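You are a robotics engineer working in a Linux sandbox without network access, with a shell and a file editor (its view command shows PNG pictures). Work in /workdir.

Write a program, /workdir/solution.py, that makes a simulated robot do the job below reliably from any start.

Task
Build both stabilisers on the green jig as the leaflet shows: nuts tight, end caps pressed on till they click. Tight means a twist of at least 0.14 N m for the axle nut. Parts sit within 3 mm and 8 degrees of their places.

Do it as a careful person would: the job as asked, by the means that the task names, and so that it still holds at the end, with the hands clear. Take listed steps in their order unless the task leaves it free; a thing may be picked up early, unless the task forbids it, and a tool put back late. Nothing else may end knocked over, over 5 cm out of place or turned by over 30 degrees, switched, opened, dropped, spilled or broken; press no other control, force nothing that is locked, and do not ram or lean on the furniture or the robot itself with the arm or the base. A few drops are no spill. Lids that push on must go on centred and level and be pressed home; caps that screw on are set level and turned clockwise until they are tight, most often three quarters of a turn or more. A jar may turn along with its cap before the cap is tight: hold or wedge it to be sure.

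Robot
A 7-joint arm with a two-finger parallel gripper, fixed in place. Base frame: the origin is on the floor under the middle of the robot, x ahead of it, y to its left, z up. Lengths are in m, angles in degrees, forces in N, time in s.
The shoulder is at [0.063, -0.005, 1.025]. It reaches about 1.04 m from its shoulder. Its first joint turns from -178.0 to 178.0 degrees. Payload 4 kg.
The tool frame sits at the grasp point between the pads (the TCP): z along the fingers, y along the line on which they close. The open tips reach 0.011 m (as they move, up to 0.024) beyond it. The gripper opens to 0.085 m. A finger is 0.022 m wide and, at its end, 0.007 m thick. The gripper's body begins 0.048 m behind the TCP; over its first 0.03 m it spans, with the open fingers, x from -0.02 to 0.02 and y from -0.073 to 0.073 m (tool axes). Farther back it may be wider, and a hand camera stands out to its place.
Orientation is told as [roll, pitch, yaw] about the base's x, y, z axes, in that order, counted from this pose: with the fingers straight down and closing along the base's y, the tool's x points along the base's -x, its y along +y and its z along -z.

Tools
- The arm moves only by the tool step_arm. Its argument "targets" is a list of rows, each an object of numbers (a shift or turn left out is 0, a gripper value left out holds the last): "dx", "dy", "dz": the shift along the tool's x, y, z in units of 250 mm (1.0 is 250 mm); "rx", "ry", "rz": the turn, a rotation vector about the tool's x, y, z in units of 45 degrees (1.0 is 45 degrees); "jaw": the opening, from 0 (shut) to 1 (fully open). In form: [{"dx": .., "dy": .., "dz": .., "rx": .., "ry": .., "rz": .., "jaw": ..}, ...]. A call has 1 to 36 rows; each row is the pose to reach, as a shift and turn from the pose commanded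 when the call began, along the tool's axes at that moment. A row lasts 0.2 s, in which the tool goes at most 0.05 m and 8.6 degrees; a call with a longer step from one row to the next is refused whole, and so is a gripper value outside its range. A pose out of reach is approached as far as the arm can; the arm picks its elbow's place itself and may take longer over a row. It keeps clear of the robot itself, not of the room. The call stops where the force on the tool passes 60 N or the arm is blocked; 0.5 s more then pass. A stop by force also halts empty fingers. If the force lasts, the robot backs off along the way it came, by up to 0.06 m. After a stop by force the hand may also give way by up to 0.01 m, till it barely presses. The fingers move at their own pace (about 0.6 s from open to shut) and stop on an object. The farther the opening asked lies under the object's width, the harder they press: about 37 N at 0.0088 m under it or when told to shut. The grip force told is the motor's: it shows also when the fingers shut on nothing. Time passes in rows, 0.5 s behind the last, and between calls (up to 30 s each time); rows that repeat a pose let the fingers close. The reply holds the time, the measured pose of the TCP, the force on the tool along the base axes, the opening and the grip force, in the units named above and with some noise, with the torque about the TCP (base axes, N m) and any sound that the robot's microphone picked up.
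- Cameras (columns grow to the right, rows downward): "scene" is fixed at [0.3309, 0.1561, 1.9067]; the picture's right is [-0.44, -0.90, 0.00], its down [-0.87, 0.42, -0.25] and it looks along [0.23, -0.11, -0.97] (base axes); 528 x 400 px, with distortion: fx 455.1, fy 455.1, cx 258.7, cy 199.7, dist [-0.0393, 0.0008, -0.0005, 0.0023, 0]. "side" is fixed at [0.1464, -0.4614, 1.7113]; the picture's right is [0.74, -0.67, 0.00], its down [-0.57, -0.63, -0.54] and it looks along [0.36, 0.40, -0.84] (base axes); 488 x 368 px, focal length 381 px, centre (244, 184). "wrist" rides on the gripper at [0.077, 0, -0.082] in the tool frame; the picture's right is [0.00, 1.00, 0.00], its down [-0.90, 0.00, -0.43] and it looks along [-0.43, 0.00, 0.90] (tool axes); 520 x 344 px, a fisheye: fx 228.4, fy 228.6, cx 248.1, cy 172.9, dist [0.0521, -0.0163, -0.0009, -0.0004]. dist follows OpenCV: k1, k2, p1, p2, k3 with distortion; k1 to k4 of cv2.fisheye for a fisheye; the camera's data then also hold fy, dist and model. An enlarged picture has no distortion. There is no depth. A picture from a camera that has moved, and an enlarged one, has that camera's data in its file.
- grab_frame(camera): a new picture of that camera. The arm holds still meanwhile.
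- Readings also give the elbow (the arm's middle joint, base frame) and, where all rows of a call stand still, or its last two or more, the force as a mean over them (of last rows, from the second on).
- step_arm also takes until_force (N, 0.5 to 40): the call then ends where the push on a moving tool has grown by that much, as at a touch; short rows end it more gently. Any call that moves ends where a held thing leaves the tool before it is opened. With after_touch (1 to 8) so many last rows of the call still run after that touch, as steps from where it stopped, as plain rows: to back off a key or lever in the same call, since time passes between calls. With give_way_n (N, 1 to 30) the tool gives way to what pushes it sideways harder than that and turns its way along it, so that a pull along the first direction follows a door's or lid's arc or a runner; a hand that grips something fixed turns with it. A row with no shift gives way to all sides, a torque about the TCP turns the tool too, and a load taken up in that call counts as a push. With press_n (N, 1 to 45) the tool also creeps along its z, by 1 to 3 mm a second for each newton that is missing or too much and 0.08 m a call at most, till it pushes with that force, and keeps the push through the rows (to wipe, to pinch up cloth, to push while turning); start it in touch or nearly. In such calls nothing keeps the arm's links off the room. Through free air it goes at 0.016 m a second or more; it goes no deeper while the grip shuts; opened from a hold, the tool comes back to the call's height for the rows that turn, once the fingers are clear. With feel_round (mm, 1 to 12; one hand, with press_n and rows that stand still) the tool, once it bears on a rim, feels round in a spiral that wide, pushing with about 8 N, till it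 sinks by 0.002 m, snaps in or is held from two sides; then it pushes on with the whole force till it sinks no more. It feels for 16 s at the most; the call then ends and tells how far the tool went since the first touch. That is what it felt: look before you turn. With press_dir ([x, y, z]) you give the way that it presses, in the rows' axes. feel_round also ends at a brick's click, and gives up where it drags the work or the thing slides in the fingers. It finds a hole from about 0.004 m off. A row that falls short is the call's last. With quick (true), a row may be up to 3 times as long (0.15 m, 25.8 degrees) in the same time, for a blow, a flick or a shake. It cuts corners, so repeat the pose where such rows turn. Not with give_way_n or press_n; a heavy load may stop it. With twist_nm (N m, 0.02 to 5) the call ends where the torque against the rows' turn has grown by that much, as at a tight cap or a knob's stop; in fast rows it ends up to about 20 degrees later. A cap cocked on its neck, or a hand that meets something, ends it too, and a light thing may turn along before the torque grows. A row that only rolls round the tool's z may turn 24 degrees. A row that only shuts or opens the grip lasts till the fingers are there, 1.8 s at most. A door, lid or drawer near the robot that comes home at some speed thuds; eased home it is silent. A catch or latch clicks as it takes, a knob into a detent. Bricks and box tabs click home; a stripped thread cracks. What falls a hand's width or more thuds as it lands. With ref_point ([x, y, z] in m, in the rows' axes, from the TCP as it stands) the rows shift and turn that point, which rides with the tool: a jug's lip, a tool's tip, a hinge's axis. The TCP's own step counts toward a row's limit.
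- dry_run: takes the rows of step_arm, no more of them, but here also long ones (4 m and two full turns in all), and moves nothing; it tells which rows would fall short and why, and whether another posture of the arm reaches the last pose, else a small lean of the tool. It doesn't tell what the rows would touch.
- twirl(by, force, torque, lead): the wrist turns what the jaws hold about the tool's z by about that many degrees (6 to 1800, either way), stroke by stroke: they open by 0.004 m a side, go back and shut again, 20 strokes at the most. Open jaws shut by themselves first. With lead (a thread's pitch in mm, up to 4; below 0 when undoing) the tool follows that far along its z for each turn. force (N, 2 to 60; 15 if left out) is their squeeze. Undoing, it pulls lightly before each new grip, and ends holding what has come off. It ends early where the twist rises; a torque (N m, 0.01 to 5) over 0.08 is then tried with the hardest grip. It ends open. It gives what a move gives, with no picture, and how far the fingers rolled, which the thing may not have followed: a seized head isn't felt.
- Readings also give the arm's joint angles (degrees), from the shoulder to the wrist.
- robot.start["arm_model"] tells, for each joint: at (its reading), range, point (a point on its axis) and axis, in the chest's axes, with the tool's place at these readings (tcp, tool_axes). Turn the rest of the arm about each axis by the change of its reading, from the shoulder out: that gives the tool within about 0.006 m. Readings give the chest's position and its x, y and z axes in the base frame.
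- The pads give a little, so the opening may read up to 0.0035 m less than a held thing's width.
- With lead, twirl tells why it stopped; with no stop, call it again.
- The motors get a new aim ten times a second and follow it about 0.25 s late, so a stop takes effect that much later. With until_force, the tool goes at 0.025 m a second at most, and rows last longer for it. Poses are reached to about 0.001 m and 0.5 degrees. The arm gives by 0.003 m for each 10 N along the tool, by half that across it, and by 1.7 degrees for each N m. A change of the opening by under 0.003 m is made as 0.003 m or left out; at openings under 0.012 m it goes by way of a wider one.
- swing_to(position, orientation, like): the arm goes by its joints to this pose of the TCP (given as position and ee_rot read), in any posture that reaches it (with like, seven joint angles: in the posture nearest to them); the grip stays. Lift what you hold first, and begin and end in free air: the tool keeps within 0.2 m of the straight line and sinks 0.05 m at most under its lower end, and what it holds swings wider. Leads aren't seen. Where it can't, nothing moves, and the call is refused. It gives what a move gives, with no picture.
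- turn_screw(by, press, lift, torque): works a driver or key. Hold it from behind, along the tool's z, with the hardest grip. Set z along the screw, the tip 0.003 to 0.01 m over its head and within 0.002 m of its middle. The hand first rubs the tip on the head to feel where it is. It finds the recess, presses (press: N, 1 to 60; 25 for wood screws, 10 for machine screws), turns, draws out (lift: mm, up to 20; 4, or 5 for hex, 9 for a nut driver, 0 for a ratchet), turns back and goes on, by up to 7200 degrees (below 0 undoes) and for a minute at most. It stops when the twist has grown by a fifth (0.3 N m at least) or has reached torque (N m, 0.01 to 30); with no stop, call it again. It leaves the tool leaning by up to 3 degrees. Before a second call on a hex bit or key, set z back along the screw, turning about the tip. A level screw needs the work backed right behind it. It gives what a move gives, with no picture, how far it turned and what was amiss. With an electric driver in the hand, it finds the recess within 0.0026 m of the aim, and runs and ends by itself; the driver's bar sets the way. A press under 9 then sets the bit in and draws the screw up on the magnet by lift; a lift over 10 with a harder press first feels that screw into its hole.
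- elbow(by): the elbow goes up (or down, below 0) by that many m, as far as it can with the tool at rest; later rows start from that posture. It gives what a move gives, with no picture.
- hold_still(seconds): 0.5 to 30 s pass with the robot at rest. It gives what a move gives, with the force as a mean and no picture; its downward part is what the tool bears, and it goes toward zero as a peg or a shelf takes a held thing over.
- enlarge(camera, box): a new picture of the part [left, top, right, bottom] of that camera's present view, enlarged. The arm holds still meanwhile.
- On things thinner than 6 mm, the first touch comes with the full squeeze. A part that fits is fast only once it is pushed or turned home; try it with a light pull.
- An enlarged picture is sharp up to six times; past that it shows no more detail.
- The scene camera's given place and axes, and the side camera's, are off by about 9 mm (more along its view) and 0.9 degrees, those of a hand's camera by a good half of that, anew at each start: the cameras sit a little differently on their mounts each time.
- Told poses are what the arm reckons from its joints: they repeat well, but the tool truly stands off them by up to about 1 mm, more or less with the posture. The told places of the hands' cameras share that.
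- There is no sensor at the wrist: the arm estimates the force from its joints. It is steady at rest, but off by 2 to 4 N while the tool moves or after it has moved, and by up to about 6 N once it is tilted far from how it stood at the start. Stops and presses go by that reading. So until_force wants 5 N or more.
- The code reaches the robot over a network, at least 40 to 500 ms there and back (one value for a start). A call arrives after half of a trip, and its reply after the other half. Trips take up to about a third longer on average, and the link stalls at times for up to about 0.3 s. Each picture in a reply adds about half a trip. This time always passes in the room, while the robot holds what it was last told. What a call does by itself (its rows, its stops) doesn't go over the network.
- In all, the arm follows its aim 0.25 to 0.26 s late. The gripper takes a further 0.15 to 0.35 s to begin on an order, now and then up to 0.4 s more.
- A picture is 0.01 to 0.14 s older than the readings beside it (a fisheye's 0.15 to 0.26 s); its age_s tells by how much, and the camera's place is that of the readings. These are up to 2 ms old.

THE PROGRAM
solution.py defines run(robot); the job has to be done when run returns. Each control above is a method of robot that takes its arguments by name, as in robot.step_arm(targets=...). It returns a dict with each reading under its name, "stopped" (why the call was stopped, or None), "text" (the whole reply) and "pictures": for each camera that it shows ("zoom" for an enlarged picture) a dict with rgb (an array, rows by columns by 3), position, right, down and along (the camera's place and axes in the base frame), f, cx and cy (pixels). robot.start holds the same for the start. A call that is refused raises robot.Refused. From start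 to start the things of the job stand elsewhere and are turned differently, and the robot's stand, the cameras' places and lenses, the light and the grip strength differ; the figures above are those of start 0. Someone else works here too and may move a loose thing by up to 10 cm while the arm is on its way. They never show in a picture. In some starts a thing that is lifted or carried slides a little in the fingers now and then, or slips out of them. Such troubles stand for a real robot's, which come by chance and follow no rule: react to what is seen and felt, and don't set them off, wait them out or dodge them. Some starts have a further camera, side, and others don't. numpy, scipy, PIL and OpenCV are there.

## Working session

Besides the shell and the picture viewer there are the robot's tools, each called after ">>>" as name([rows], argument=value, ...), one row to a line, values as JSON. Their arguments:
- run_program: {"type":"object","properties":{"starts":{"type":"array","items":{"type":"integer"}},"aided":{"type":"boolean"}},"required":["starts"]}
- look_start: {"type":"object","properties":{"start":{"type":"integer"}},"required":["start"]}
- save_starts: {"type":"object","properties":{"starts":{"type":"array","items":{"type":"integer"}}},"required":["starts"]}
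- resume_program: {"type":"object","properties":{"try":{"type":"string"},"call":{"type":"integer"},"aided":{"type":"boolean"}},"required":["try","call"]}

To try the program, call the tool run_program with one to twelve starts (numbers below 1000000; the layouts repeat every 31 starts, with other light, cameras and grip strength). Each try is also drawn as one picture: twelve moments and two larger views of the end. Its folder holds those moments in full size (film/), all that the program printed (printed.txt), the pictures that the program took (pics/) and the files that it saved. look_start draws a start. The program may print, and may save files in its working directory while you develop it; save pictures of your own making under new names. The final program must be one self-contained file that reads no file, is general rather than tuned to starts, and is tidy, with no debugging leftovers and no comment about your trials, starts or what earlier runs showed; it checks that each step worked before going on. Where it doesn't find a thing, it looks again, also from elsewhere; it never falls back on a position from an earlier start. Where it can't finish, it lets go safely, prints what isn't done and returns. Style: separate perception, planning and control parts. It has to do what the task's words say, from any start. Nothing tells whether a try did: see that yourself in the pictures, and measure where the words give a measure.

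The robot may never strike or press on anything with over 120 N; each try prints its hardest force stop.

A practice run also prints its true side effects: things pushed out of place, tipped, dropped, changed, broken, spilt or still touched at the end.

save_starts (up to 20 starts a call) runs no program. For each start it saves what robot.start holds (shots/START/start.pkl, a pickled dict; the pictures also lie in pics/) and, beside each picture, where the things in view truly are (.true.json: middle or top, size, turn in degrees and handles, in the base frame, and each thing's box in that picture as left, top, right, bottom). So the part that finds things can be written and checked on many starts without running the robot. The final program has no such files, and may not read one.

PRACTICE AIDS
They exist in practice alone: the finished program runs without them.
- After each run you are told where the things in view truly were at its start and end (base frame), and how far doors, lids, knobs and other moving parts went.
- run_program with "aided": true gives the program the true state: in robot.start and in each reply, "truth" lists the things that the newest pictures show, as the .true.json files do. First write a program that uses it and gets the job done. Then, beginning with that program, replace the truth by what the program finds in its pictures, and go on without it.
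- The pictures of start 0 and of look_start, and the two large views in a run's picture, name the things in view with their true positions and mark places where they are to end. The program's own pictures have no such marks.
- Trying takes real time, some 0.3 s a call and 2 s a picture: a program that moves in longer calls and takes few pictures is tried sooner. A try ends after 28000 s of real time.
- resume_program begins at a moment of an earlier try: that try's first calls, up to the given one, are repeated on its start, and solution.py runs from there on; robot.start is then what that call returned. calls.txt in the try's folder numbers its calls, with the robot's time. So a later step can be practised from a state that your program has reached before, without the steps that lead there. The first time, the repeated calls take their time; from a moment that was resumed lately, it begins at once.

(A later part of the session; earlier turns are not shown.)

```bash
cd /workdir && cat src/40_scene.py src/42_calibrate.py && sed -n '1,37p;86,400p' src/44_find.py
```

```text
# ======================================================================================
# Perception: what is known of the scene
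# ======================================================================================

@dataclass(eq=False)
class Part:
    kind: Kind
    pose: np.ndarray
    score: float = 1.0  # how well the pictures bear it out

    @property
    def middle(self):
        return placed(self.pose, self.kind.shape.middle)

    def coincides_with(self, other):
        return other.kind is self.kind and norm(other.middle - self.middle) < 0.8 * self.kind.width


@dataclass
class Station:
    """One of the jig's two places."""
    name: str
    socket: np.ndarray
    tip: np.ndarray  # the top of its bolt
    served: bool = False  # whether the next part has been brought, so that it may be on already

    def seat(self, height):
        return raised(self.tip, height - TIP_HEIGHT)


class Scene:
    """What is known of the bench and the things on it."""

    def __init__(self):
        self.jig = None
        self.stations = []
        self.boards = []  # (shape, pose)
        self.spots = []  # where a part might be set down
        self.clutter = []  # where things lie that have no model
        self.loose = []
        self.fitted = []
        self.phantoms = []  # parts that a closer look did not bear out

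    @property
    def bench(self):
        return self.jig[2, 3] - PLATE_HEIGHT

    @property
    def parts(self):
        return self.loose + self.fitted

    def missing(self):
        """How many parts of each kind are not accounted for."""
        return Counter(kind for kind, _ in STEPS * len(SOCKETS)) - Counter(part.kind for part in self.parts)

    def ground(self):
        """The height map without any parts."""
        return self.terrain(*self.parts)

    def terrain(self, *without):
        """The height map of all that is known, but for these parts."""
        parts = [(part.kind.shape, part.pose) for part in self.parts if part not in without]
        bodies = [(JIG, self.jig)] + self.boards + parts
        return Terrain(self.jig, np.vstack([placed(pose, shape.hull) for shape, pose in bodies]))
# ======================================================================================
# Perception: calibrating the camera
# ======================================================================================

def calibrate(sightings):
    """From sightings (view, socket number, socket pose) taken from several sides, find how the
    camera is off its given place. Gives that correction, both sockets and the misfit."""
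    marks = tube(17, 0, SOCKET_HEIGHT).edges(1e4 * UP, 15)[0]
    seen = [(view.pose, number, placed(inverse(view.pose) @ pose, marks)) for view, number, pose in sightings]

    def sockets(values):
        places = values[6:].reshape(2, 3)
        return [shift(*place) @ turn("z", heading(places[1] - places[0])) for place in places]

    def misfit(values):
        correction, poses = small_motion(values[:6]), sockets(values)
        errors = []
        for camera, number, points in seen:
            error = placed(inverse(camera @ correction) @ poses[number], marks) - points
            depth = (error * unit(points)).sum(1, keepdims=True) * unit(points)
            errors.append(error - 0.9 * depth)
        return np.ravel(errors)

    guesses = [np.mean([pose[:3, 3] for _, n, pose in sightings if n == number], axis=0) for number in (0, 1)]
    result = least_squares(misfit, np.r_[np.zeros(6), np.ravel(guesses)], loss="soft_l1", f_scale=0.3)
    return small_motion(result.x[:6]), sockets(result.x), np.sqrt(np.mean(result.fun ** 2))


def white_balance(sightings):
    """Gains for the three channels that turn the sockets' tops a middle grey."""
    marks = tube(13.5, SOCKET_HEIGHT - 0.1, SOCKET_HEIGHT).edges(1e4 * UP, 3)[0]
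    greys = [view.colours(view.project(placed(pose, marks))[None])[0] for view, _, pose in sightings]
    return 115 / np.median(np.vstack(greys), axis=0)
# ======================================================================================
# Perception: finding things
# ======================================================================================

SURE, DOUBTFUL = 0.6, 0.36  # scores of a fit above which it is trusted and below which it is not used
score_of = operator.attrgetter("score")


def disc(size):
    return cv2.getStructuringElement(cv2.MORPH_ELLIPSE, (int(size) | 1,) * 2)


def find_jig(view):
    """The jig's pose, first from the size of a green patch and then from its edges, or None."""
    mask = view.masks["green"].astype(np.uint8)
    mask = cv2.morphologyEx(mask, cv2.MORPH_OPEN, np.ones((3, 3), np.uint8))
    best, found = 0.4, None
    for contour in cv2.findContours(mask, cv2.RETR_EXTERNAL, cv2.CHAIN_APPROX_NONE)[0]:
        size = int(np.sqrt(cv2.contourArea(contour)) / 4)
        if size < 12:
            continue
        patch = cv2.morphologyEx(cv2.fillPoly(np.zeros_like(mask), [contour], 1), cv2.MORPH_OPEN, disc(size))
        if not patch.any():
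            continue
        flat = view.on_plane(np.argwhere(patch)[:, ::-1], view.eye - UP) - view.eye
        centre, sides, angle = cv2.minAreaRect(flat[:, :2].astype(np.float32))
        depth = np.sqrt(np.prod((JIG.high - JIG.low)[:2]) / np.prod(sides))
        yaw = angle + 90 * (sides[1] > sides[0])
        guesses = [shift(*(view.eye + depth * scale * np.r_[centre, -1])) @ turn("z", yaw + half + extra)
                   for scale in (0.97, 1, 1.03, 1.06, 1.09) for half in (0, 180) for extra in (-3, 0, 3)]
        pose = max((slide([view], JIG, guess, 30, 3) for guess in guesses), key=first)[1]
        share, pose = refine([view], JIG, pose, (20, 20, 20, 0, 0, 5), reach=6)
        if share > best:
            best, found = share, pose
    return found




class Search:
    """Looks for parts in one view: patches of their colour suggest them, and their edges decide."""

    def __init__(self, view, ground, bench):
        self.view, self.ground, self.bench = view, ground, bench
        self.middle = view.on_plane(np.array(view.rgb.shape[1::-1]) / 2, bench * UP)
        self.explained = np.zeros(view.rgb.shape[:2], np.uint8)
        self._patches = {}

    def explain(self, part):
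        """No other part is sought where this one shows."""
        view, shape = self.view, part.kind.shape
        for solid in shape.solids:
            pixels = view.project(placed(part.pose, solid.edges(1e4 * UP, 3)[0]))
            cv2.fillConvexPoly(self.explained, cv2.convexHull(np.round(pixels).astype(np.int32)), 1)

    def patches(self, colour):
        """The mask of the patches too wide for a part, and the thickest pixels of the others."""
        if colour not in self._patches:
            mask, cell = self.view.masks[colour], 1.5
            scale = self.view.pixel_size(self.middle) / cell
            small = cv2.resize(mask.astype(np.uint8), None, fx=scale, fy=scale, interpolation=cv2.INTER_AREA)
            wide = cv2.morphologyEx(cv2.morphologyEx(small, cv2.MORPH_CLOSE, disc(3)), cv2.MORPH_OPEN, disc(44 / cell))
            filled = cv2.morphologyEx(small & ~wide, cv2.MORPH_CLOSE, disc(13 / cell))
            heat = cv2.GaussianBlur(filled.astype(np.float32), (0, 0), 5 / cell, borderType=cv2.BORDER_CONSTANT)
            peaks = (heat >= cv2.dilate(heat, disc(15 / cell))) & (heat > 0.3)
            seeds = (cv2.connectedComponentsWithStats(peaks.astype(np.uint8))[3][1:] + 0.5) / scale - 0.5
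            self._patches[colour] = cv2.resize(wide, mask.shape[::-1]) > 0, seeds[self.view.shows(seeds)]
        return self._patches[colour]

    def is_open(self, seed):
        return not self.explained[int(seed[1]), int(seed[0])]

    def seeds(self, kind):
        seeds = []
        for colour in STEEL if kind.colours[0] in STEEL else kind.colours[:1]:
            seeds += [seed for seed in self.patches(colour)[1] if self.is_open(seed) and
                      all(norm(seed - other) * self.view.pixel_size(self.middle) > 3 for other in seeds)]
        return seeds

    def likeness(self, kind, pose):
        """How well the part's silhouette and the patch of its colours cover each other."""
        view = self.view
        inside = view.silhouette(kind.shape, pose)
        around = cv2.dilate(inside, view.brush(7, pose[:3, 3])) > inside
        coloured = np.any([view.masks[colour] for colour in kind.colours], axis=0)
        spill = (around & coloured & ~self.patches(kind.colours[0])[0] & (self.explained == 0)).sum()
        share = (inside & coloured).sum() / (inside.sum() + 0.5 * spill + 1)
        return share ** 0.6 if kind is BUSH else share  # much of a bush mirrors the wood

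    def guesses(self, kind, seed, upright):
        """The resting poses at the seed that cover the most of the part's colours."""
        view, shape = self.view, kind.shape
        poses, marks = resting_poses(kind, upright)
        feet = np.array([view.on_plane(seed, marks + (self.bench + level) * UP) - marks
                         for level in (PLATE_HEIGHT, BOARD_HEIGHT, 0)])
        misfits = [np.abs(self.ground.heights(foot, 2 if kind is WASHER else -5) - foot[:, 2]) // 2 for foot in feet]
        poses = poses.copy()
        poses[:, :3, 3] += feet[np.argmin(misfits, axis=0), np.arange(len(poses))]
        chosen = np.linspace(0, len(shape.points) - 1, 150).astype(int)
        turns = poses[:, :3, :3].transpose(0, 2, 1)
        pixels = view.project(shape.points[chosen] @ turns + poses[:, None, :3, 3]).astype(np.float32)
        facing = np.maximum(-(turns @ unit(view.rays(seed))) @ shape.normals[chosen].T, 0)
        coloured = np.any([view.masks[colour] for colour in kind.colours], axis=0)
        worth = np.where(self.patches(kind.colours[0])[0], 0, 2 * coloured - 1).astype(np.float32)
        cover = (facing * cv2.remap(worth, pixels[..., 0], pixels[..., 1], cv2.INTER_NEAREST)).sum(1)
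        return poses[np.argsort(-cover)[:12 if upright else 60]]

    def fitted(self, kind, guess, upright):
        view, shape = self.view, kind.shape
        tilt, depth = 8 * (kind is WHEEL or not upright), shape.radius / 25
        share, pose = refine([view], shape, guess, (3, 3, depth, tilt, tilt, 8), reach=1 + depth)
        shown = view.shows(view.project(placed(pose, shape.points))).mean()
        return Part(kind, pose, share * np.sqrt(self.likeness(kind, pose) * shown))

    def candidates(self, kind, upright):
        """(part, seed) pairs for the open patches that may be such a part."""
        grain = 0.6 + kind.shape.radius / 90
        for seed in self.seeds(kind):
            matches = [slide([self.view], kind.shape, guess, 7, grain) for guess in self.guesses(kind, seed, upright)]
            for match, pose in sorted(matches, key=first)[-1 if upright else -3:]:
                if match > 0.2:
                    yield self.fitted(kind, pose, upright), seed


def find_parts(views, scene, wanted=None):
    """The parts that the views show besides the known ones; wanted tells how many of each kind at most."""
    ground = scene.ground()
    searches = [Search(view, ground, scene.bench) for view in views]
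    for search, part in itertools.product(searches, scene.parts):
        search.explain(part)
    wanted, found, pool = Counter(wanted or scene.missing()), [], []
    large, small = [WHEEL, BRACKET], [BOLT, BUSH, WASHER, SPACER, NUT, CAP]
    for kinds, upright, least in [(large, True, 0.45), (small, True, 0.45), (large + small, False, 0.3)]:
        pool += [(part, search, seed) for kind in kinds if wanted[kind] for search in searches
                 for part, seed in search.candidates(kind, upright)]
        for part, search, seed in sorted(pool, key=lambda entry: -entry[0].score):
            doubt = 0.1 * max(sum(map(part.coincides_with, scene.phantoms)) - 1, 0)
            if (part.score > least + doubt and wanted[part.kind] and search.is_open(seed)
                    and not any(map(part.coincides_with, scene.parts + found))):
                found.append(part)
                wanted[part.kind] -= 1
                for other in searches:
                    other.explain(part)
    return found


def pinpoint(views, part):
    """The part fitted afresh to views from several sides, scored by the view that agrees least."""
    kind, shape = part.kind, part.kind.shape
    grain = 0.5 + shape.radius / 80

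    def matched(pose, heights):
        return max((slide(views, shape, raised(pose, z), 7 + 0.4 * abs(z), grain) for z in heights), key=first)

    def turned(pose, axis, angles):
        pivot = shift(*placed(pose, shape.middle)) @ turn("z", heading(pose[:3, 2]))
        return [pivot @ turn(axis, angle) @ inverse(pivot) @ pose for angle in angles]

    def polished(pose, slack):
        pose = refine(views, shape, turned_to_head(views, pose) if kind is BOLT else pose, slack, reach=1.5 * grain)[1]
        # The arm's reckoning differs a little between the views, so each may shift the part by itself.
        return Part(kind, pose, min(refine([view], shape, pose, (0.3, 0.3, 0, 0, 0, 0))[0] for view in views))

    def fitted(pose):
        pose = refine(views, shape, pose, (3, 3, 3, 8, 8, 8), reach=3 * grain)[1]
        if np.radians(tilt_of(pose)) * shape.radius < 1.1:
            return polished(levelled(pose), (2, 2, 2, 0, 0, 4))
        return polished(pose, (2, 2, 2, 4, 4, 4))

    def best(guesses):
        return max(map(fitted, guesses), key=score_of)

    def leading(matches):
        return [pose for _, pose in sorted(matches, key=first)[-6:]]

    flips = turned(part.pose, "y", (0, 180) if kind is CAP else (0,))
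    guesses = [matched(pose, range(-24, 43, 3))[1] for pose in flips]
    if tilt_of(part.pose) > 3:
        angles = np.arange(-7, 8) * min(150 / shape.radius, 6)
        headed = leading(matched(pose, [0]) for pose in turned(guesses[0], "z", angles))[-1]
        guesses += leading(matched(pose, range(-12, 13, 3)) for pose in turned(headed, "y", angles))
    fits = [best(guesses)]
    if fits[0].score < SURE:
        fits.append(polished(part.pose, (2, 2, 0, 0, 0, 4)))
        if kind.is_small:
            rests = [shift(*(part.middle - middle)) @ pose
                     for upright in (True, False) for pose, middle in zip(*resting_poses(kind, upright))]
            fits.append(best([fits[0].pose] + leading(matched(pose, range(-6, 7, 3)) for pose in rests)))
    return max(fits, key=score_of)


def find_held(view, kind, expected):
    """The part in the fingers, where it may have slid or swivelled from its expected pose.
    One view tells a swivel poorly, so a fit counts for less the more of it it needs."""
    shape, axes = kind.shape, view.tool[:3, :3]
    pads = frame(axes, placed(expected, (0, *np.mean(kind.grip, axis=0))))
    step, grain, reach = min(150 / shape.radius, 8), 0.5 + shape.radius / 80, min(shape.radius, 45)
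    sideways = unit(np.cross(axes[:, 1], UP))
    plane = np.array([sideways * 7 / reach, np.cross(axes[:, 1], sideways)])

    def matched(swivel):
        pose = pads @ turn("y", swivel) @ inverse(pads) @ expected
        spins = (0, 15, 30, -15) if kind is NUT else (0,)
        return max((slide([view], shape, pose @ turn("z", spin), reach, grain, plane) for spin in spins), key=first)

    def fitted(pose):
        share, pose = refine([view], shape, pose, (2, 0.5, 2, 0.5, 2, 0.5), axes, 2 * grain)
        return Part(kind, pose, share)

    def merit(fit):
        swivel, travel = angle_between(fit.pose[:3, 2], expected[:3, 2]), fit.middle - placed(expected, shape.middle)
        return fit.score - min(swivel / 70 + norm(travel) / 90, 0.17)

    matches = sorted(map(matched, np.arange(-(40 // step), 40 // step + 1) * step), key=first)[-4:]
    matches += [matched(0), slide([view], shape, expected, 4, grain / 2)]
    fit = max(map(fitted, [expected] + [pose for _, pose in matches]), key=merit)
    sight = unit(fit.middle - view.eye)
    return max([fit] + [fitted(shift(*depth * sight) @ fit.pose) for depth in (-6, -3, 0, 3, 6)], key=merit)


def find_on_bolt(view, kind, seat, top):
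    """The part as it best fits the view anywhere from its seat up to this far above it."""
    spins = range(0, 60, 10) if kind is NUT else (0,)
    grain = 0.4 + kind.shape.radius / 100
    pose = max((slide([view], kind.shape, raised(seat, z) @ turn("z", spin), 1, grain)
                for z in np.arange(-1, top, 1.5 * grain) for spin in spins), key=first)[1]
    return Part(kind, *refine([view], kind.shape, pose, (0.3, 0.3, 2, 2, 2, 4))[::-1])


def find_cocked(view, kind, tip):
    """The part as it best fits the view if it hangs askew on the bolt's tip."""
    guesses = [raised(tip, -3) @ turn("z", yaw) @ turn("y", tilt) @ turn("z", -yaw)
               for yaw in range(0, 360, 15) for tilt in (8, 16, 24, 32)]
    matches = sorted((slide([view], kind.shape, guess, 6, 0.8) for guess in guesses), key=first)[-4:]
    fits = [refine([view], kind.shape, pose, (2, 2, 2, 8, 8, 4), reach=2) for _, pose in matches]
    return Part(kind, *max(fits, key=first)[::-1])


def coverage(views, colours, points, size):
    """For each point, the greatest share that these colours have of a square round it in any view."""
    shares = np.zeros(len(points))
    for view in views:
        side = len(view.brush(size, view.on_plane(view.centre, points[0])))
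        mask = np.any([view.masks[colour] for colour in colours], axis=0)
        share, pixels = cv2.blur(mask.astype(np.float32), (side, side)), view.project(points)
        shown = view.shows(pixels, side / 3)
        shares[shown] = np.maximum(shares[shown], share[tuple(pixels[shown].astype(int).T[::-1])])
    return shares


def chart(views, jig):
    """Places on the bench with nothing but wood round them, and places taken up by strange things."""
    def grid(step, height):
        return placed(jig, list(itertools.product(range(-640, 641, step), range(-220, 161, step), [height])))

    spots, clutter = grid(20, -PLATE_HEIGHT), grid(8, 0)
    return (spots[coverage(views, ("wood",), spots, 90) > 0.85],
            clutter[coverage(views, ("wood", "green", "steel", "black"), clutter, 40) < 0.5])
```

```bash
cd /workdir && cat src/50_plan.py
```

```text
# ======================================================================================
# Planning
# ======================================================================================

class Reach:
    """Which poses of the tool the arm takes with ease, elbow up."""
    UPPER_ARM, FOREARM, HAND = 420.0, 314.0, 310.0
    # Farther to the left, a low elbow nears the mast on the robot's stand, and a high one the mast's head.
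    MAST_BEARINGS = (90.0, 62.0)

    def __init__(self, start):
        joints = np.array(start["arm_model"]["point"])
        self.shoulder = 1000 * (np.array(start["chest position"]) + (*joints[0][:2], joints[1][2]))

    def bearing(self, point):
        return heading(point[:2] - self.shoulder[:2])

    def coordinates(self, pose):
        """The wrist's bearing, distance and height from the shoulder, then the tool's tilt
        (two values) and its roll, which is nought with the camera on the far side."""
        wrist = placed(pose, (0, 0, -self.HAND)) - self.shoulder
        axes = (turn("z", -heading(wrist)) @ pose)[:3, :3]
        tilt = swing(-UP, axes[:, 2])
        return np.r_[heading(wrist), norm(wrist[:2]), wrist[2],
                     Rotation.from_matrix(tilt).as_rotvec(degrees=True)[:2], heading(tilt.T @ axes[:, 0])]

    def pose_at(self, coordinates):
        bearing, distance, height, tilt_x, tilt_y, roll = coordinates
        return (shift(*self.shoulder) @ turn("z", bearing) @ small_motion([distance, 0, height, tilt_x, tilt_y, 0])
                @ turn("z", roll + 180) @ POINTING_DOWN @ shift(z=self.HAND))

    def strain(self, pose):
        """Nought in the middle of the joints' ranges, a few near their ends, infinite beyond."""
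        wrist = placed(pose, (0, 0, -self.HAND)) - self.shoulder
        span = norm(wrist)
        if not 295 < span < 724:
            return np.inf
        elevation, excess = np.arcsin(wrist[2] / span), self.UPPER_ARM ** 2 - self.FOREARM ** 2
        upper_slope = np.degrees(elevation + np.arccos((span ** 2 + excess) / (2 * self.UPPER_ARM * span)))
        fore_slope = np.degrees(elevation - np.arccos((span ** 2 - excess) / (2 * self.FOREARM * span)))
        x, y, z = (turn("y", fore_slope) @ turn("z", -heading(wrist)) @ pose)[:3, :3].T
        hinge = np.array([0, -z[2], z[1]])
        twist, bend, roll = heading(hinge[1:]), np.degrees(np.arccos(z[0])), heading((-hinge @ y, hinge @ x))
        shares = np.array([twist / 100, (bend - 62) / 50, roll / 150, max(upper_slope - 60, 0) / 22,
                           max(span - 660, 0) / 64])
        if np.abs(shares).max() >= 1:
            return np.inf
        trespass = max(heading(wrist) - np.interp(upper_slope, (45, 70), self.MAST_BEARINGS), 0)
        return 3 * (shares ** 4).sum() + shares[2] ** 2 + (trespass / 4) ** 2


class Terrain:
    """A height map of the bench and all that stands on it, in 1 mm cells round the jig."""
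    CORNER, SIZE = np.array([-850, -550]), np.array([1700, 1000])

    def __init__(self, jig, points):
        self._to_cells = shift(*-self.CORNER, jig[2, 3]) @ inverse(jig)
        heights = np.full(self.SIZE, jig[2, 3] - PLATE_HEIGHT, np.float32)
        np.maximum.at(heights, self._cells(points), points[:, 2].astype(np.float32))
        self._maps = {0: cv2.morphologyEx(heights, cv2.MORPH_CLOSE, np.ones((3, 3), np.uint8))}

    def _cells(self, points):
        return tuple(np.clip(np.round(placed(self._to_cells, points)[:, :2]).astype(int), 0, self.SIZE - 1).T)

    def heights(self, points, margin):
        """The greatest height within margin of each point; the least, if margin is negative."""
        if margin not in self._maps:
            spread = cv2.dilate if margin > 0 else cv2.erode
            self._maps[margin] = spread(self._maps[0], np.ones((2 * abs(margin) + 1,) * 2, np.uint8))
        return self._maps[margin][self._cells(points)]

    def gap(self, points, margin):
        """How far the points could sink before one comes within margin beside something."""
        return (points[:, 2] - self.heights(points, margin)).min()


@dataclass
class Grasp:
    kind: Kind
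    tool: np.ndarray  # the tool's pose
    part: np.ndarray  # the part's pose in the tool's frame
    width: float  # the part's width between the pads
    opening: float  # the jaws' opening on the way in
    least: float  # the narrowest opening at which they can still be holding the part

    @property
    def closing(self):
        """The opening to ask of the jaws. A hard squeeze would shoot a slipping cap out over its dome."""
        return self.least - 1.5 if self.kind is CAP else 0.0

    @property
    def lean(self):
        """The lean that the hand has when the part stands upright."""
        return heading(-self.part[[2, 0], 2])

    @property
    def is_across(self):
        """Whether the jaws close across the part's axis."""
        return abs(self.part[1, 2]) < 0.2

    def allows_fitting(self, tolerance=2.0):
        least, most = self.kind.leans
        return self.is_across and least - tolerance < self.lean < most + tolerance


def leaning(yaw, lean):
    """The tool pointing down with its camera towards yaw; a positive lean lowers the camera."""
    return turn("z", yaw + 180) @ POINTING_DOWN @ turn("y", -lean)


def cheapest(options, surcharge, limit=np.inf):
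    """Of (cost, option) pairs, the best once surcharge(option) = (cost, result) is added."""
    best = None
    for cost, option in sorted(options, key=first):
        if cost >= limit:
            break
        extra, result = surcharge(option)
        if cost + extra < limit:
            limit, best = cost + extra, result
    return limit, best


class Planner:
    """Chooses viewpoints, grasps, places and routes."""
    LIFT = 110.0  # the rise that has to be within reach above every grasp
    HEADROOM = 105.0  # long routes stay this far above the bench, for things that are not known
    LANE = -160.0  # loads are kept behind this y of the jig's frame, away from the bench's front edge
    CLUTTER_HEIGHT = 40.0
    LEANS = (-62.0, 37.0)  # how far the hand can lean close to the bench

    def __init__(self, reach, scene):
        self.reach, self.scene = reach, scene
        self.bumps = []  # poses that the tool could not get to, because it touched something
        self.layings = []  # poses at which the tool has laid a part on its side; none is used twice

    def _clutter(self):
        """The height map of the things that have no model."""
        return Terrain(self.scene.jig, self.scene.clutter + (self.CLUTTER_HEIGHT - PLATE_HEIGHT) * UP)

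    def viewpoint(self, mount, point, distance, roll=0.0, lean=-20.0):
        """A tool pose from which the camera sees the point, as near to roll and lean as can be."""
        options = []
        for extra_roll, extra_lean in itertools.product(range(-90, 91, 15), range(-45, 31, 5)):
            axes = leaning(self.reach.bearing(point) + roll + extra_roll, lean + extra_lean)
            pose = shift(*(point - placed(axes @ mount @ turn("x", 8), (0, 0, distance)))) @ axes
            options.append((abs(extra_roll) / 5 + abs(extra_lean) / 2, pose))
        terrain = self.scene.terrain()

        def check(tool):
            free = self.hand_gap(terrain, tool, FULL_OPENING, FULL_OPENING, margin=8) > 10
            return self.reach.strain(tool) if free else np.inf, tool

        return cheapest(options, check)[1]

    def _inboard(self, poses, held):
        """These poses, bent away from the bench's edge as far as the arm reaches."""
        jig, middle = self.scene.jig, placed(held.part, held.kind.shape.middle)
        ys = np.array([placed(inverse(jig) @ pose, middle)[1] for pose in poses])
        for lane in self.LANE - np.arange(0, 100, 25):
            bent = [shift(*max(lane - y, 0) * jig[:3, 1]) @ pose for y, pose in zip(ys, poses)]
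            if all(y >= lane or self._strain(pose) < np.inf for y, pose in zip(ys, bent)):
                ends = [np.linspace(poses[end], bent[end], int(max(lane - ys[end], 0) / 15) + 2) for end in (0, -1)]
                return [*ends[0], *bent[1:-1], *ends[1][::-1]]
        return poses

    def route(self, start, last_joint, goal, held):
        """Poses on the way from start to goal, as low as the hand and its load can safely go."""
        a, b = self.reach.coordinates(start), self.reach.coordinates(goal)
        a[5] = last_joint + wrapped(a[5] - last_joint)
        count = int(max(norm(goal[:3, 3] - start[:3, 3]) / 15, np.abs(b - a)[3:].max() / 5)) + 2
        poses = [self.reach.pose_at(coordinates) for coordinates in np.linspace(a, b, count)]
        if self.scene.jig is None:
            return poses
        if held:
            poses = self._inboard(poses, held)
        terrain = self.scene.terrain()
        width = int(round((held.width if held else FULL_OPENING) / 5) * 5)
        load = placed(held.part, held.kind.shape.hull[::10]) if held else np.zeros((0, 3))
        body = np.vstack([finger_shape(width, width).hull[::3], hand_shape(width).hull, load])
        clearance = held.kind.clearance if held else 25
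        floor = self.scene.bench + self.HEADROOM * min(norm((goal - start)[:2, 3]) / 100, 1)
        heights = []
        for pose in poses:
            points = placed(pose, body)
            gap = min(terrain.gap(points, 18) - clearance, points[:, 2].min() - floor)
            heights.append(pose[2, 3] - min(gap, 0))
        heights = np.minimum(np.maximum.accumulate(heights), np.maximum.accumulate(heights[::-1])[::-1])
        return [raised(pose, height - pose[2, 3]) for pose, height in zip(poses, heights)] + [goal]

    @staticmethod
    def hand_gap(terrain, tool, width, opening, margin=1):
        """How far the hand could sink from this pose without touching anything."""
        width, opening = int(round(width)), int(round(opening))
        return min(terrain.gap(placed(tool, finger_shape(width, opening).hull), margin),
                   terrain.gap(placed(tool, hand_shape(opening).hull), margin + 5) - 4)

    def _crowding(self, terrain, tool, width, opening):
        """Infinite where the hand would touch something, else a charge for near things."""
        for margin, charge in ((1, np.inf), (3, 6.0), (8, 2.0)):
            if self.hand_gap(terrain, tool, width, opening, margin) < 0.6:
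                return charge
        return 0.0

    @staticmethod
    def _pad_places(kind, lean):
        """Where the middle of the part's grip line may lie on the pads, from the middle of their
        ends. Each place is charged for how poorly the pads would cover that line, and for how far
        they would stand out below the part."""
        half = np.subtract(*kind.grip) / 2
        line = placed(inverse(leaning(90, lean)), along((0, *-half), (0, *half), 0.5))
        deepest = max(np.abs(line[:, 2]).max(), 5)
        places = []
        for across, bite in itertools.product((0, -3, 3, -6, 6, -8, 8, -14, 14), np.arange(deepest, -3, -1)):
            cover = np.clip((bite - line[:, 2]) / 3, 0, 1) * np.clip(10 - np.abs(line[:, 0] + across), 0, 1)
            lowest = placed(leaning(90, lean), [(-across - 11, 0, bite), (-across + 11, 0, bite)])[:, 2].min()
            below = max(-lowest - np.mean(kind.grip, axis=0)[1], 0) * (not kind.leans[0] <= lean <= kind.leans[1])
            if cover.mean() > 0.15 and (kind is not WHEEL or lowest > half[1] - 0.5):
                places.append((20 * (1 - cover.mean()) + abs(across) / 2 + below, (across, bite)))
        return places

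    def _effort(self, tool):
        """A charge for how awkward it is to grasp with the finger tips at this pose."""
        tilt, skew = angle_between(tool[:3, 2], -UP), abs(90 - angle_between(tool[:3, 1], UP))
        if tilt > 66 or skew > 14:
            return np.inf
        return self._strain(tool @ shift(z=-15)) + tilt / 4 + skew / 2

    def _strain(self, tool):
        return max(self.reach.strain(tool), self.reach.strain(raised(tool, self.LIFT)))

    def _surplus(self, lean):
        """How much more this lean is than the hand can undo when it sets the part down."""
        return lean - np.clip(lean, *self.LEANS)

    def _stagings(self, kind, lean):
        """How often a part held with this lean has to be set down before it can be fitted."""
        if kind.leans[0] <= lean <= kind.leans[1]:
            return 0
        return 1 + np.searchsorted([kind.steadiness, 105], abs(self._surplus(lean)))

    def _side_grips(self, kind, pose):
        """The ways to take the part across its axis: (cost, (part, attitude, widths, pad places))."""
        upright = tilt_of(pose) < 30
        widths = kind.width, 2 * kind.shape.high[1] if kind is NUT and not upright else kind.width
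        if kind is BRACKET:
            yaws = [90]
        elif kind is NUT and upright:
            yaws = range(30, 360, 60)
        else:
            yaws = heading(pose[2, :2]) + np.arange(0, 360, 15 if upright else 10)
        for lean in range(-45, kind.leans[1] + 1, 5) if kind in (WHEEL, BRACKET) else range(-180, 180, 5):
            detour = 60 * self._stagings(kind, lean) + min(abs(self._surplus(lean)), 20) + abs(lean) / 4
            places = self._pad_places(kind, lean)
            for yaw in yaws:
                attitude = pose @ shift(0, *np.mean(kind.grip, axis=0)) @ leaning(yaw, lean)
                yield detour + self._effort(attitude), (pose, attitude, widths, places)

    def _rough_grips(self, part):
        """The ways to take a lying part by its ends or askew, which only serves to get it out of a corner."""
        kind, axis = part.kind, heading(part.pose[:3, 2])
        points = placed(part.pose, kind.shape.hull)
        places = [(abs(across) + 3 * (5 - bite), (across, bite))
                  for across in (0, -4, 4) for bite in np.arange(5, 2 - kind.width / 2, -1)]
        yaws = [yaw for yaw in range(0, 360, 10) if abs(wrapped(yaw, 90)) <= 20]
        for yaw, lean, skew in itertools.product(yaws, range(-50, 31, 5), range(-12, 13, 3)):
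            attitude = shift(*part.middle) @ leaning(axis + yaw, lean) @ turn("x", skew)
            widths = min(kind.width, kind.height), np.ptp(points @ attitude[:3, 1])
            cost = 2 * abs(wrapped(yaw, 90)) + self._effort(attitude)
            deep = [(charge, place) for charge, place in places if place[1] >= 2 or yaw % 180 == 90]
            yield cost, (part.pose, attitude, widths, deep)

    def grasp(self, part):
        """The best grasp of a loose part, or None."""
        kind, terrain, clutter = part.kind, self.scene.terrain(part), self._clutter()

        def risk(tool, opening):
            points = placed(tool, finger_shape(int(opening), int(opening)).hull[::3])
            nearness = sum(max(1 - norm((tool - bump) * (30, 30, 30, 1)) / 12, 0) for bump in self.bumps)
            return 40 * np.sqrt(np.mean(points[:, 2] < clutter.heights(points, 8))) + 30 * nearness

        def settle(grip):
            pose, attitude, (least, width), places = grip

            def check(choice):
                (across, bite), spare = choice
                tool = attitude @ shift(-across, 0, bite - tip_reach(width))
                grasp = Grasp(kind, tool, inverse(tool) @ pose, width, width + spare, least - 3)
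                charge = self._crowding(terrain, tool, width, grasp.opening)
                return charge + risk(tool, grasp.opening) if charge < np.inf else charge, grasp

            if self.hand_gap(terrain, attitude @ shift(z=-tip_reach(width)), width, width + 8) < -40:
                return np.inf, None
            return cheapest([(cost + (16 - spare) / 2, (place, spare)) for cost, place in places for spare in (16, 8)],
                            check)

        grips = list(self._side_grips(kind, part.pose))
        if kind.reversible:
            grips += self._side_grips(kind, part.pose @ shift(z=kind.height) @ turn("x", 180))
        grasp = cheapest(grips, settle)[1]
        if grasp is None and kind.is_small and abs(tilt_of(part.pose) - 90) < 10:
            grasp = cheapest(self._rough_grips(part), settle)[1]
        return grasp

    def _pushers(self, part, way):
        """The ways to set the finger tips behind the part: (cost, (tool, opening)). Shut fingers
        push together. Of open ones that are held askew, the lower one gets into narrow gaps."""
        points = placed(part.pose, part.kind.shape.hull)
        ground, height = points[:, 2].min(), np.ptp(points[:, 2])
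        behind = part.middle + (((points - part.middle) @ way).min() - 3) * way
        hands = [(0, 0), (0, -20), (0, 20), (int(FULL_OPENING), -12), (int(FULL_OPENING), 12)]
        for yaw, lean, (opening, skew) in itertools.product(range(0, 360, 90), range(-45, 31, 15), hands):
            attitude = leaning(heading(way) + yaw, lean) @ turn("x", skew)
            fingers = placed(attitude, finger_shape(opening, opening).hull)
            for lift in (1.0, min(0.6 * height, 7.0)):
                tips = fingers[fingers[:, 2] < fingers[:, 2].min() + height - lift]
                front = (tips @ way).max()
                nose = tips[tips @ way > front - 3].mean(0)
                offset = behind - nose - (front - nose @ way) * way
                tool = shift(*offset[:2], ground + lift - tips[:, 2].min()) @ attitude
                yield self._strain(tool) + abs(lean) / 8 + abs(skew) / 4 + lift + 3 * (yaw % 180 == 0), (tool, opening)

    def push(self, part):
        """How to slide a hemmed-in part to where it can be grasped: the tool's poses at both ends
        and the jaws' opening; or None."""
        scene = self.scene
        terrain, points = scene.terrain(part), placed(part.pose, part.kind.shape.hull)

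        def check(move):
            steps = [shift(*step) for step in np.linspace(0, move, int(norm(move) / 8) + 2)]

            def crowding(pusher):
                tool, opening = pusher
                free = all(self.hand_gap(terrain, step @ tool, opening, opening) > 0.6 for step in steps)
                return self._strain(steps[-1] @ tool) if free else np.inf, (tool, steps[-1] @ tool, opening)

            safe = points[:, 2].min() > scene.bench + 8 or min(norm(scene.spots - part.middle - move, axis=1)) < 35
            if not safe or any(terrain.gap(placed(step, points), -2) < -2 for step in steps):
                return np.inf, None
            cost, push = cheapest(self._pushers(part, unit(move)), crowding)
            outcomes = (Part(part.kind, shift(*share * move) @ part.pose) for share in (0.6, 0.85))
            return cost / 4 if push and all(map(self.grasp, outcomes)) else np.inf, push

        ways = [(scene.jig @ turn("z", yaw))[:3, 0] for yaw in range(0, 360, 15)]
        return cheapest([(length, length * way) for length in (30, 50, 75, 110) for way in ways], check)[1]

    def delivery(self, grasp, seat):
        """The tool's best pose with the part on its seat, or None."""
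        terrain = self.scene.terrain()

        def check(tool):
            shortfall = -self.hand_gap(terrain, tool, grasp.width + 5, grasp.width + 12)
            return self._strain(tool) + max(shortfall, 0), tool

        yaws = range(0, 360, grasp.kind.period or 10)
        return cheapest([(0, seat @ turn("z", yaw) @ inverse(grasp.part)) for yaw in yaws], check)[1]

    def _free_spots(self, terrain):
        """The level places with a little room round them."""
        spots = self.scene.spots
        tops = terrain.heights(spots, 20)
        return np.c_[spots[:, :2], tops][tops < terrain.heights(spots, -20) + 1]

    def _has_room(self, terrain, clutter, points):
        """Whether the ground under these points is bare, and level bench or board under most of them."""
        top = max(terrain.heights(points, 12).max(), clutter.heights(points, 25).max())
        inner = 0.65 * points + 0.35 * points.mean(0)
        return (top < terrain.heights(inner, -10).min() + 1
                and cdist(inner[:, :2], self.scene.spots[:, :2]).min(1).max() < 25)

    def _settled(self, kind, pose):
        """The part as it comes to rest from this pose, if it can then be taken with a better grasp."""
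        lying = tilt_of(pose) > 60
        axis = unit(pose[:3, 2] * (1, 1, 0) - 0.14 * (kind is BOLT) * UP) if lying else UP  # a bolt's tip sinks
        middle = kind.shape.middle
        part = Part(kind, frame(swing(pose[:3, 2], axis) @ pose[:3, :3], placed(pose, middle)) @ shift(*-middle))
        part.pose = raised(part.pose, -self.scene.terrain().gap(placed(part.pose, kind.shape.hull), 0))
        again = self.grasp(part)
        return part if again and again.is_across and self._stagings(kind, round(again.lean)) <= lying else None

    def _set_down_as(self, grasp, attitude):
        """Like set_down, for the tool in this attitude turned about the vertical."""
        shape, terrain, clutter = grasp.kind.shape, self.scene.terrain(), self._clutter()
        foot = np.r_[placed(attitude @ grasp.part, shape.middle)[:2],
                     placed(attitude @ grasp.part, shape.hull)[:, 2].min()]
        tools = [shift(*spot) @ turn("z", yaw) @ shift(*-foot) @ attitude
                 for spot in self._free_spots(terrain) for yaw in range(0, 360, 20)]
        ends = np.array([grasp.tool[:2, 3], self.scene.jig[:2, 3]])
        options = [(self._strain(tool) + norm(tool[:2, 3] - ends, axis=1).sum() / 60, tool) for tool in tools]
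        spent = list(self.layings)

        def check(tool):
            if any(angle_between(other[:3, 1], tool[:3, 1]) < 25 and norm((other - tool)[:3, 3]) < 80
                   for other in spent):
                return np.inf, None
            if not self._has_room(terrain, clutter, placed(tool @ grasp.part, shape.hull[::10])):
                return np.inf, None
            gap = min(self.hand_gap(ground, tool, grasp.width, grasp.width + 14, 4) for ground in (terrain, clutter))
            fall = max(1 - gap, 0)
            return fall if fall < 12 else np.inf, (tool, fall)

        for _ in range(25):
            tool, fall = cheapest(options, check)[1] or (None, 0)
            if tool is None:
                break
            if part := self._settled(grasp.kind, tool @ grasp.part):
                return raised(tool, fall), part
            spent.append(tool)
        return None

    def set_down(self, grasp):
        """The tool's pose for leaving the part on a free spot, upright if the hand can lean that
        far and else on its side, and the part as it will then lie; or None."""
        kind, upright = grasp.kind, inverse(grasp.part)
        attitudes = []
        if grasp.is_across and abs(self._surplus(grasp.lean)) <= kind.steadiness:
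            attitudes += [upright @ turn("y", tip) for tip in
                          (self._surplus(grasp.lean), np.clip(grasp.lean, -kind.steadiness, kind.steadiness))]
        if kind not in (WHEEL, BRACKET):
            attitudes.append(min((leaning(0, lean) for lean in np.arange(*self.LEANS, 3)),
                                 key=lambda tool: abs(tilt_of(tool @ grasp.part) - 90) + 20 * tool[2, 2]))
        return next(filter(None, (self._set_down_as(grasp, attitude) for attitude in attitudes)), None)
```

```bash
cd /workdir && cat src/60_arm.py src/65_cell.py
```

```text
# ======================================================================================
# Control: the arm and its camera
# ======================================================================================

class Arm:
    """Moves the tool and keeps its latest readings."""

    def __init__(self, robot):
        self.robot = robot
        self.clicks = 0
        self._read(robot.start)
        self.aim = self.pose

    def _read(self, reply):
        self.pose = frame(Rotation.from_euler("xyz", reply["ee_rot"], degrees=True).as_matrix(),
                          1000 * np.array(reply["position"])) @ POINTING_DOWN
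        self.opening = 1000 * reply["grip_width"]
        self.squeeze = reply["finger_force"]
        self.force = np.array(reply["wrist_force"])
        self.joints = np.array(reply["joint angles"])
        self.stopped = reply["stopped"] or ""
        self.clicks += any(line.startswith("heard") and "snap" in line for line in reply["text"].splitlines())
        self.settled = False

    def _send(self, poses, opening=None, touching=False, **options):
        """One row for each pose. Tells whether the arm went all the way. Rows count from the pose
        last commanded, which is not told: the aim stands for it and is corrected in free air."""
        for start in range(0, len(poses), 36):
            rows = []
            for pose in poses[start:start + 36]:
                values = motion_values(inverse(self.aim) @ pose) / [250, 250, 250, 45, 45, 45]
                rows.append(dict(zip(("dx", "dy", "dz", "rx", "ry", "rz"), values.tolist())))
                if opening is not None:
                    rows[-1]["jaw"] = float(np.clip(opening / FULL_OPENING, 0, 1))
            self._read(self.robot.step_arm(targets=rows, **options))
            error = motion_values(inverse(pose) @ self.pose)
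            trust = 1 if self.stopped else 0 if touching else 1 if norm(error) > 1.3 else 0.5
            self.aim = pose @ small_motion(trust * error)
            if self.stopped or norm(error) > 8:
                return False
        return True

    def _call(self, control, **arguments):
        """Use one of the robot's controls that chooses by itself where the tool ends."""
        self._read(control(**arguments))
        self.aim = self.pose

    def follow(self, path, step=40.0, turn_step=8.0, rest=0, **options):
        """Go through the poses of the path in rows no longer than step and turn_step."""
        path = [self.aim, *path]
        legs = [motion_values(inverse(a) @ b) for a, b in zip(path, path[1:])]
        marks = np.cumsum([0] + [max(norm(leg[:3]) / step, norm(leg[3:]) / turn_step, 1e-6) for leg in legs])
        poses = []
        for mark in np.linspace(0, marks[-1], int(np.ceil(marks[-1])) + 1)[1:]:
            leg = min(np.searchsorted(marks, mark), len(legs)) - 1
            poses.append(path[leg] @ small_motion(legs[leg] * (mark - marks[leg]) / (marks[leg + 1] - marks[leg])))
        return self._send(poses + poses[-1:] * rest, **options)

    def move(self, goal, **options):
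        return self.follow([goal], **options)

    def rise(self, height, **options):
        return self.move(raised(self.aim, height), **options)

    def ease(self, goal, **options):
        """Go to the goal slowly, and stop at a touch. The joints' friction can pass for one, so a
        stop well short of the goal counts only if it comes again."""
        for _ in range(2):
            if self.move(goal, until_force=8, **options):
                return True
            if not self.stopped or norm((goal - self.pose)[:3, 3]) < 4 or norm(self.force) > 7:
                break
        return False

    def set_jaws(self, opening):
        self._send([self.aim], opening, touching=True)

    def wiggle(self, pivot, radii, twist):
        """Go twice round, spiralling from one radius to the other and twisting to and fro about the pivot."""
        start = self.aim
        self._send([shift(*pivot) @ shift(radius * np.cos(phase), radius * np.sin(phase))
                    @ turn("z", twist * np.sin(1.5 * phase)) @ shift(*-pivot) @ start
                    for phase, radius in np.linspace((0, radii[0]), (4 * np.pi, radii[1]), 24)] + [start] * 2,
                   touching=True)

    def dab(self, goal, lift):
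        """Lift off, go over the goal and lower the tool onto it."""
        self.follow([raised(self.aim, lift), raised(goal, lift)], step=3)
        self.move(goal, step=1.1, rest=1, touching=True)

    def press(self, force):
        self._call(self.robot.step_arm, targets=[{"dz": 0.0}] * 12, press_n=force)

    def twirl(self, angle, torque):
        """Screw on what is between the jaws. Tells whether the twist rose to this torque."""
        self._call(self.robot.twirl, by=angle, lead=THREAD_LEAD, torque=torque)
        return "torque asked for" in self.stopped

    def raise_elbow(self):
        self._call(self.robot.elbow, by=0.3)

    def swing_to(self, pose, like):
        angles = Rotation.from_matrix((pose @ inverse(POINTING_DOWN))[:3, :3]).as_euler("xyz", degrees=True)
        self._call(self.robot.swing_to, position=(pose[:3, 3] / 1000).tolist(), orientation=angles.tolist(),
                   like=[float(angle) for angle in like])

    def settle(self):
        if not self.settled:
            self._read(self.robot.hold_still(seconds=0.5))
            self.settled = True


class Camera:
    """The hand camera. Its given place is off by a correction that has to be measured."""

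    def __init__(self, robot, arm):
        self.robot, self.arm = robot, arm
        self.lens = robot.start["pictures"]["wrist"]
        self.given_mount = inverse(arm.pose) @ self._given_pose(self.lens)
        self.correction = np.eye(4)
        self.gains = np.ones(3, np.float32)
        self.pictures = 0

    @staticmethod
    def _given_pose(picture):
        axes = np.array([picture["right"], picture["down"], picture["along"]]).T
        return frame(Rotation.from_matrix(axes).as_matrix(), 1000 * np.array(picture["position"]))

    @property
    def mount(self):
        return self.given_mount @ self.correction

    def _box(self, point, radius):
        """The part of the fisheye picture that holds a ball of this radius round the point."""
        local = placed(inverse(self.arm.pose @ self.mount), point)
        half = max(radius * norm(local) / local[2] ** 2, 0.29)
        corners = local[:2] / local[2] + half * np.array([(-1, -1), (1, -1), (1, 1), (-1, 1)])
        angle = np.arctan(norm(corners, axis=1, keepdims=True))
        bent = angle * np.polyval([*self.lens["dist"][::-1], 1], angle ** 2)
        pixels = (self.lens["cx"], self.lens["cy"]) + self.lens["f"] * bent * unit(corners)
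        pixels = np.sort(np.clip(pixels, 0, self.lens["rgb"].shape[1::-1]), axis=0)
        return [int(round(value)) for value in (*pixels[1], *pixels[2])]

    def look(self, point, radius):
        self.arm.settle()
        picture = self.robot.enlarge(camera="wrist", box=self._box(point, radius))["pictures"]["zoom"]
        given = self._given_pose(picture)
        self.pictures += 1
        if self.pictures <= 10:
            change = motion_values(inverse(self.arm.pose @ self.given_mount) @ given)
            self.given_mount = self.given_mount @ small_motion(change / self.pictures)
        tool, opening = given @ inverse(self.given_mount), int(round(self.arm.opening))
        return View(np.asarray(picture["rgb"]) * self.gains, given @ self.correction, picture["f"],
                    (picture["cx"] - 0.5, picture["cy"] - 0.5), tool, [(finger_shape(opening, opening), tool)])


# ======================================================================================
# Control: getting about and looking round
# ======================================================================================

class Mishap(Exception):
    """Something went wrong that another try may mend."""


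class GiveUp(Exception):
    """The job cannot be finished."""


class Cell:
    """The arm, its camera and what is known of the scene, with the ways to get about and look round."""
    BEARINGS = (5, 50, -30, 75, 28, -65, -12)  # in which the jig is looked for
    # For each survey: how far it goes to each side, its rows in the jig's frame, and the hand's lean.
    SURVEYS = [(540, (-180, 10), -15), (450, (-200, -20, 160), -40), (600, (-170, 20), 10)]

    def __init__(self, robot):
        self.arm = Arm(robot)
        self.camera = Camera(robot, self.arm)
        self.scene = Scene()
        self.reach = Reach(robot.start)
        self.planner = Planner(self.reach, self.scene)
        self.bearings = itertools.cycle(self.BEARINGS)
        self.held = None  # the grasp of the part in the fingers
        self.lost_at = None  # where a part was last known to be before it went missing
        self.losses = 0  # how often that has happened in this step
        self.setbacks = Mishap, robot.Refused, ValueError, cv2.error  # the last two from fits that break down

    def check_hold(self):
        if self.held and self.arm.opening < self.held.least:
            name, self.held, self.lost_at = self.held.kind.name, None, self.arm.pose[:3, 3]
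            raise Mishap(f"the {name} slipped out of the fingers")

    def travel(self, goal):
        arm, held = self.arm, self.held
        if goal is None:
            raise Mishap("a pose is out of reach")
        if abs(arm.joints[2]) > 50:
            arm.raise_elbow()
        for _ in range(3):
            path = self.planner.route(arm.aim, arm.joints[-1], goal, held)
            arrived = arm.follow(path, step=30 if held else 45, opening=None if held else FULL_OPENING)
            self.check_hold()
            if arrived:
                return
            self.unwind()
        raise Mishap("the arm was held up on its way")

    def unwind(self):
        """Go up to a high place in the arm's plainest posture."""
        arm, reach = self.arm, self.reach
        arm.rise(max(reach.shoulder[2] - 30 - arm.aim[2, 3], 1))
        bearing = min(reach.bearing(arm.pose[:3, 3]), *reach.MAST_BEARINGS)
        arm.swing_to(reach.pose_at((bearing, 400, 310, 0, -25, 0)), like=(bearing, 14, 0, 94, 0, 47, 0))
        self.check_hold()

    def view_from(self, point, distance, roll=0.0, lean=-20.0):
        self.travel(self.planner.viewpoint(self.camera.mount, point, distance, roll, lean))

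    def find_jig(self):
        """Look round for the jig, then measure it again from right in front of it."""
        scene, camera = self.scene, self.camera
        self.unwind()
        for bearing in itertools.islice(self.bearings, len(self.BEARINGS)):
            self.travel(self.reach.pose_at((bearing, 400, 330, 0, -32, 0)))
            scene.jig = find_jig(camera.look(placed(self.arm.pose @ camera.mount, (0, -20, 400)), 500))
            if scene.jig is not None:
                self.view_from(scene.jig[:3, 3], 420)
                scene.jig = find_jig(camera.look(scene.jig[:3, 3], 270))
            if scene.jig is not None:
                return
        raise GiveUp("the jig was not found")

    def sight_sockets(self):
        sockets, sightings = [self.scene.jig @ shift(x, y) for x, y in SOCKETS], []
        for number, distance, roll, lean in [(0, 200, 80, 0), (0, 200, 0, -30), (0, 280, -80, -10),
                                             (1, 200, -80, 0), (1, 280, 0, 0), (1, 200, 80, -25)]:
            self.view_from(sockets[number][:3, 3], distance, roll, lean)
            for seen in (number,) if roll else (0, 1):
                view = self.camera.look(sockets[seen][:3, 3], 40)
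                pose = slide([view], SOCKET, sockets[seen], 24, 1)[1]
                share, pose = refine([view], SOCKET, pose, (9, 9, 9, 1, 1, 5), reach=2)
                if share > 0.5:
                    sightings.append((view, seen, pose))
        return sightings

    def calibrate(self):
        """Measure the sockets, the camera's true place and its colour cast."""
        scene, camera = self.scene, self.camera
        for _ in range(3):
            self.find_jig()
            sightings = self.sight_sockets()
            if len(sightings) < 5:
                continue
            correction, sockets, misfit = calibrate(sightings)
            if misfit > 0.5:
                continue
            camera.correction, camera.gains = camera.correction @ correction, camera.gains * white_balance(sightings)
            scene.jig = np.mean(sockets, axis=0) @ shift(y=-SOCKETS[0][1])
            scene.stations = [Station(name, socket, raised(socket, TIP_HEIGHT))
                              for name, socket in zip(STATION_NAMES, sockets)]
            if len(sightings) >= 7:
                return
        raise GiveUp("the jig's sockets could not be measured")

    def photograph(self, x, ys, lean=-15.0):
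        """Pictures of the bench at these places in the jig's frame, from one viewpoint."""
        jig = self.scene.jig
        points = placed(jig, [(x, y, -PLATE_HEIGHT) for y in ys])
        middle = points.mean(0)
        self.view_from(middle, 400, wrapped(heading(jig[:3, 1]) - self.reach.bearing(middle)), lean)
        return [self.camera.look(point, 130) for point in points]

    def take_stock(self, views):
        """Find afresh the loose parts that these views should show."""
        scene = self.scene

        def in_view(part):
            points = placed(part.pose, part.kind.shape.hull[::20])
            return np.any([view.shows(view.project(points)) for view in views], axis=0).mean() > 0.9

        scene.loose = [part for part in scene.loose if not in_view(part)]
        scene.loose += find_parts(views, scene)

    def survey(self, attempt=0):
        """Look over the whole bench; each further attempt does so from other viewpoints."""
        scene = self.scene
        start, ys, lean = self.SURVEYS[attempt]
        views = [view for x in np.linspace(start, -start, 7) for view in self.photograph(x, ys, lean)]
        if attempt == 0 or len(scene.boards) < 2:
            scene.boards = list(filter(None, (find_board(views, scene.jig, side) for side in (-1, 1))))
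            scene.spots, scene.clutter = chart(views, scene.jig)
        self.take_stock(views)

    def choose(self, kind, station):
        """A loose part of this kind from the station's side of the jig; it is searched for if need be."""
        scene = self.scene
        if self.lost_at is not None:
            self.losses += 1
            if self.losses % 2 == 0:  # more than this part may have been moved
                self.survey()
            (x, y, _), self.lost_at = placed(inverse(scene.jig), self.lost_at), None
            self.take_stock(self.photograph(x, (y - 50, y + 50)))
        for attempt in range(len(self.SURVEYS)):
            if scene.missing()[kind]:
                self.survey(attempt)
        parts = [part for part in scene.loose if part.kind is kind]
        if not parts:
            raise GiveUp(f"no loose {kind.name} was found")
        kit = placed(scene.jig, placed(inverse(scene.jig), station.socket[:3, 3]) * (4, 1, 1))
        return min(parts, key=lambda part: norm(part.middle - kit))
```

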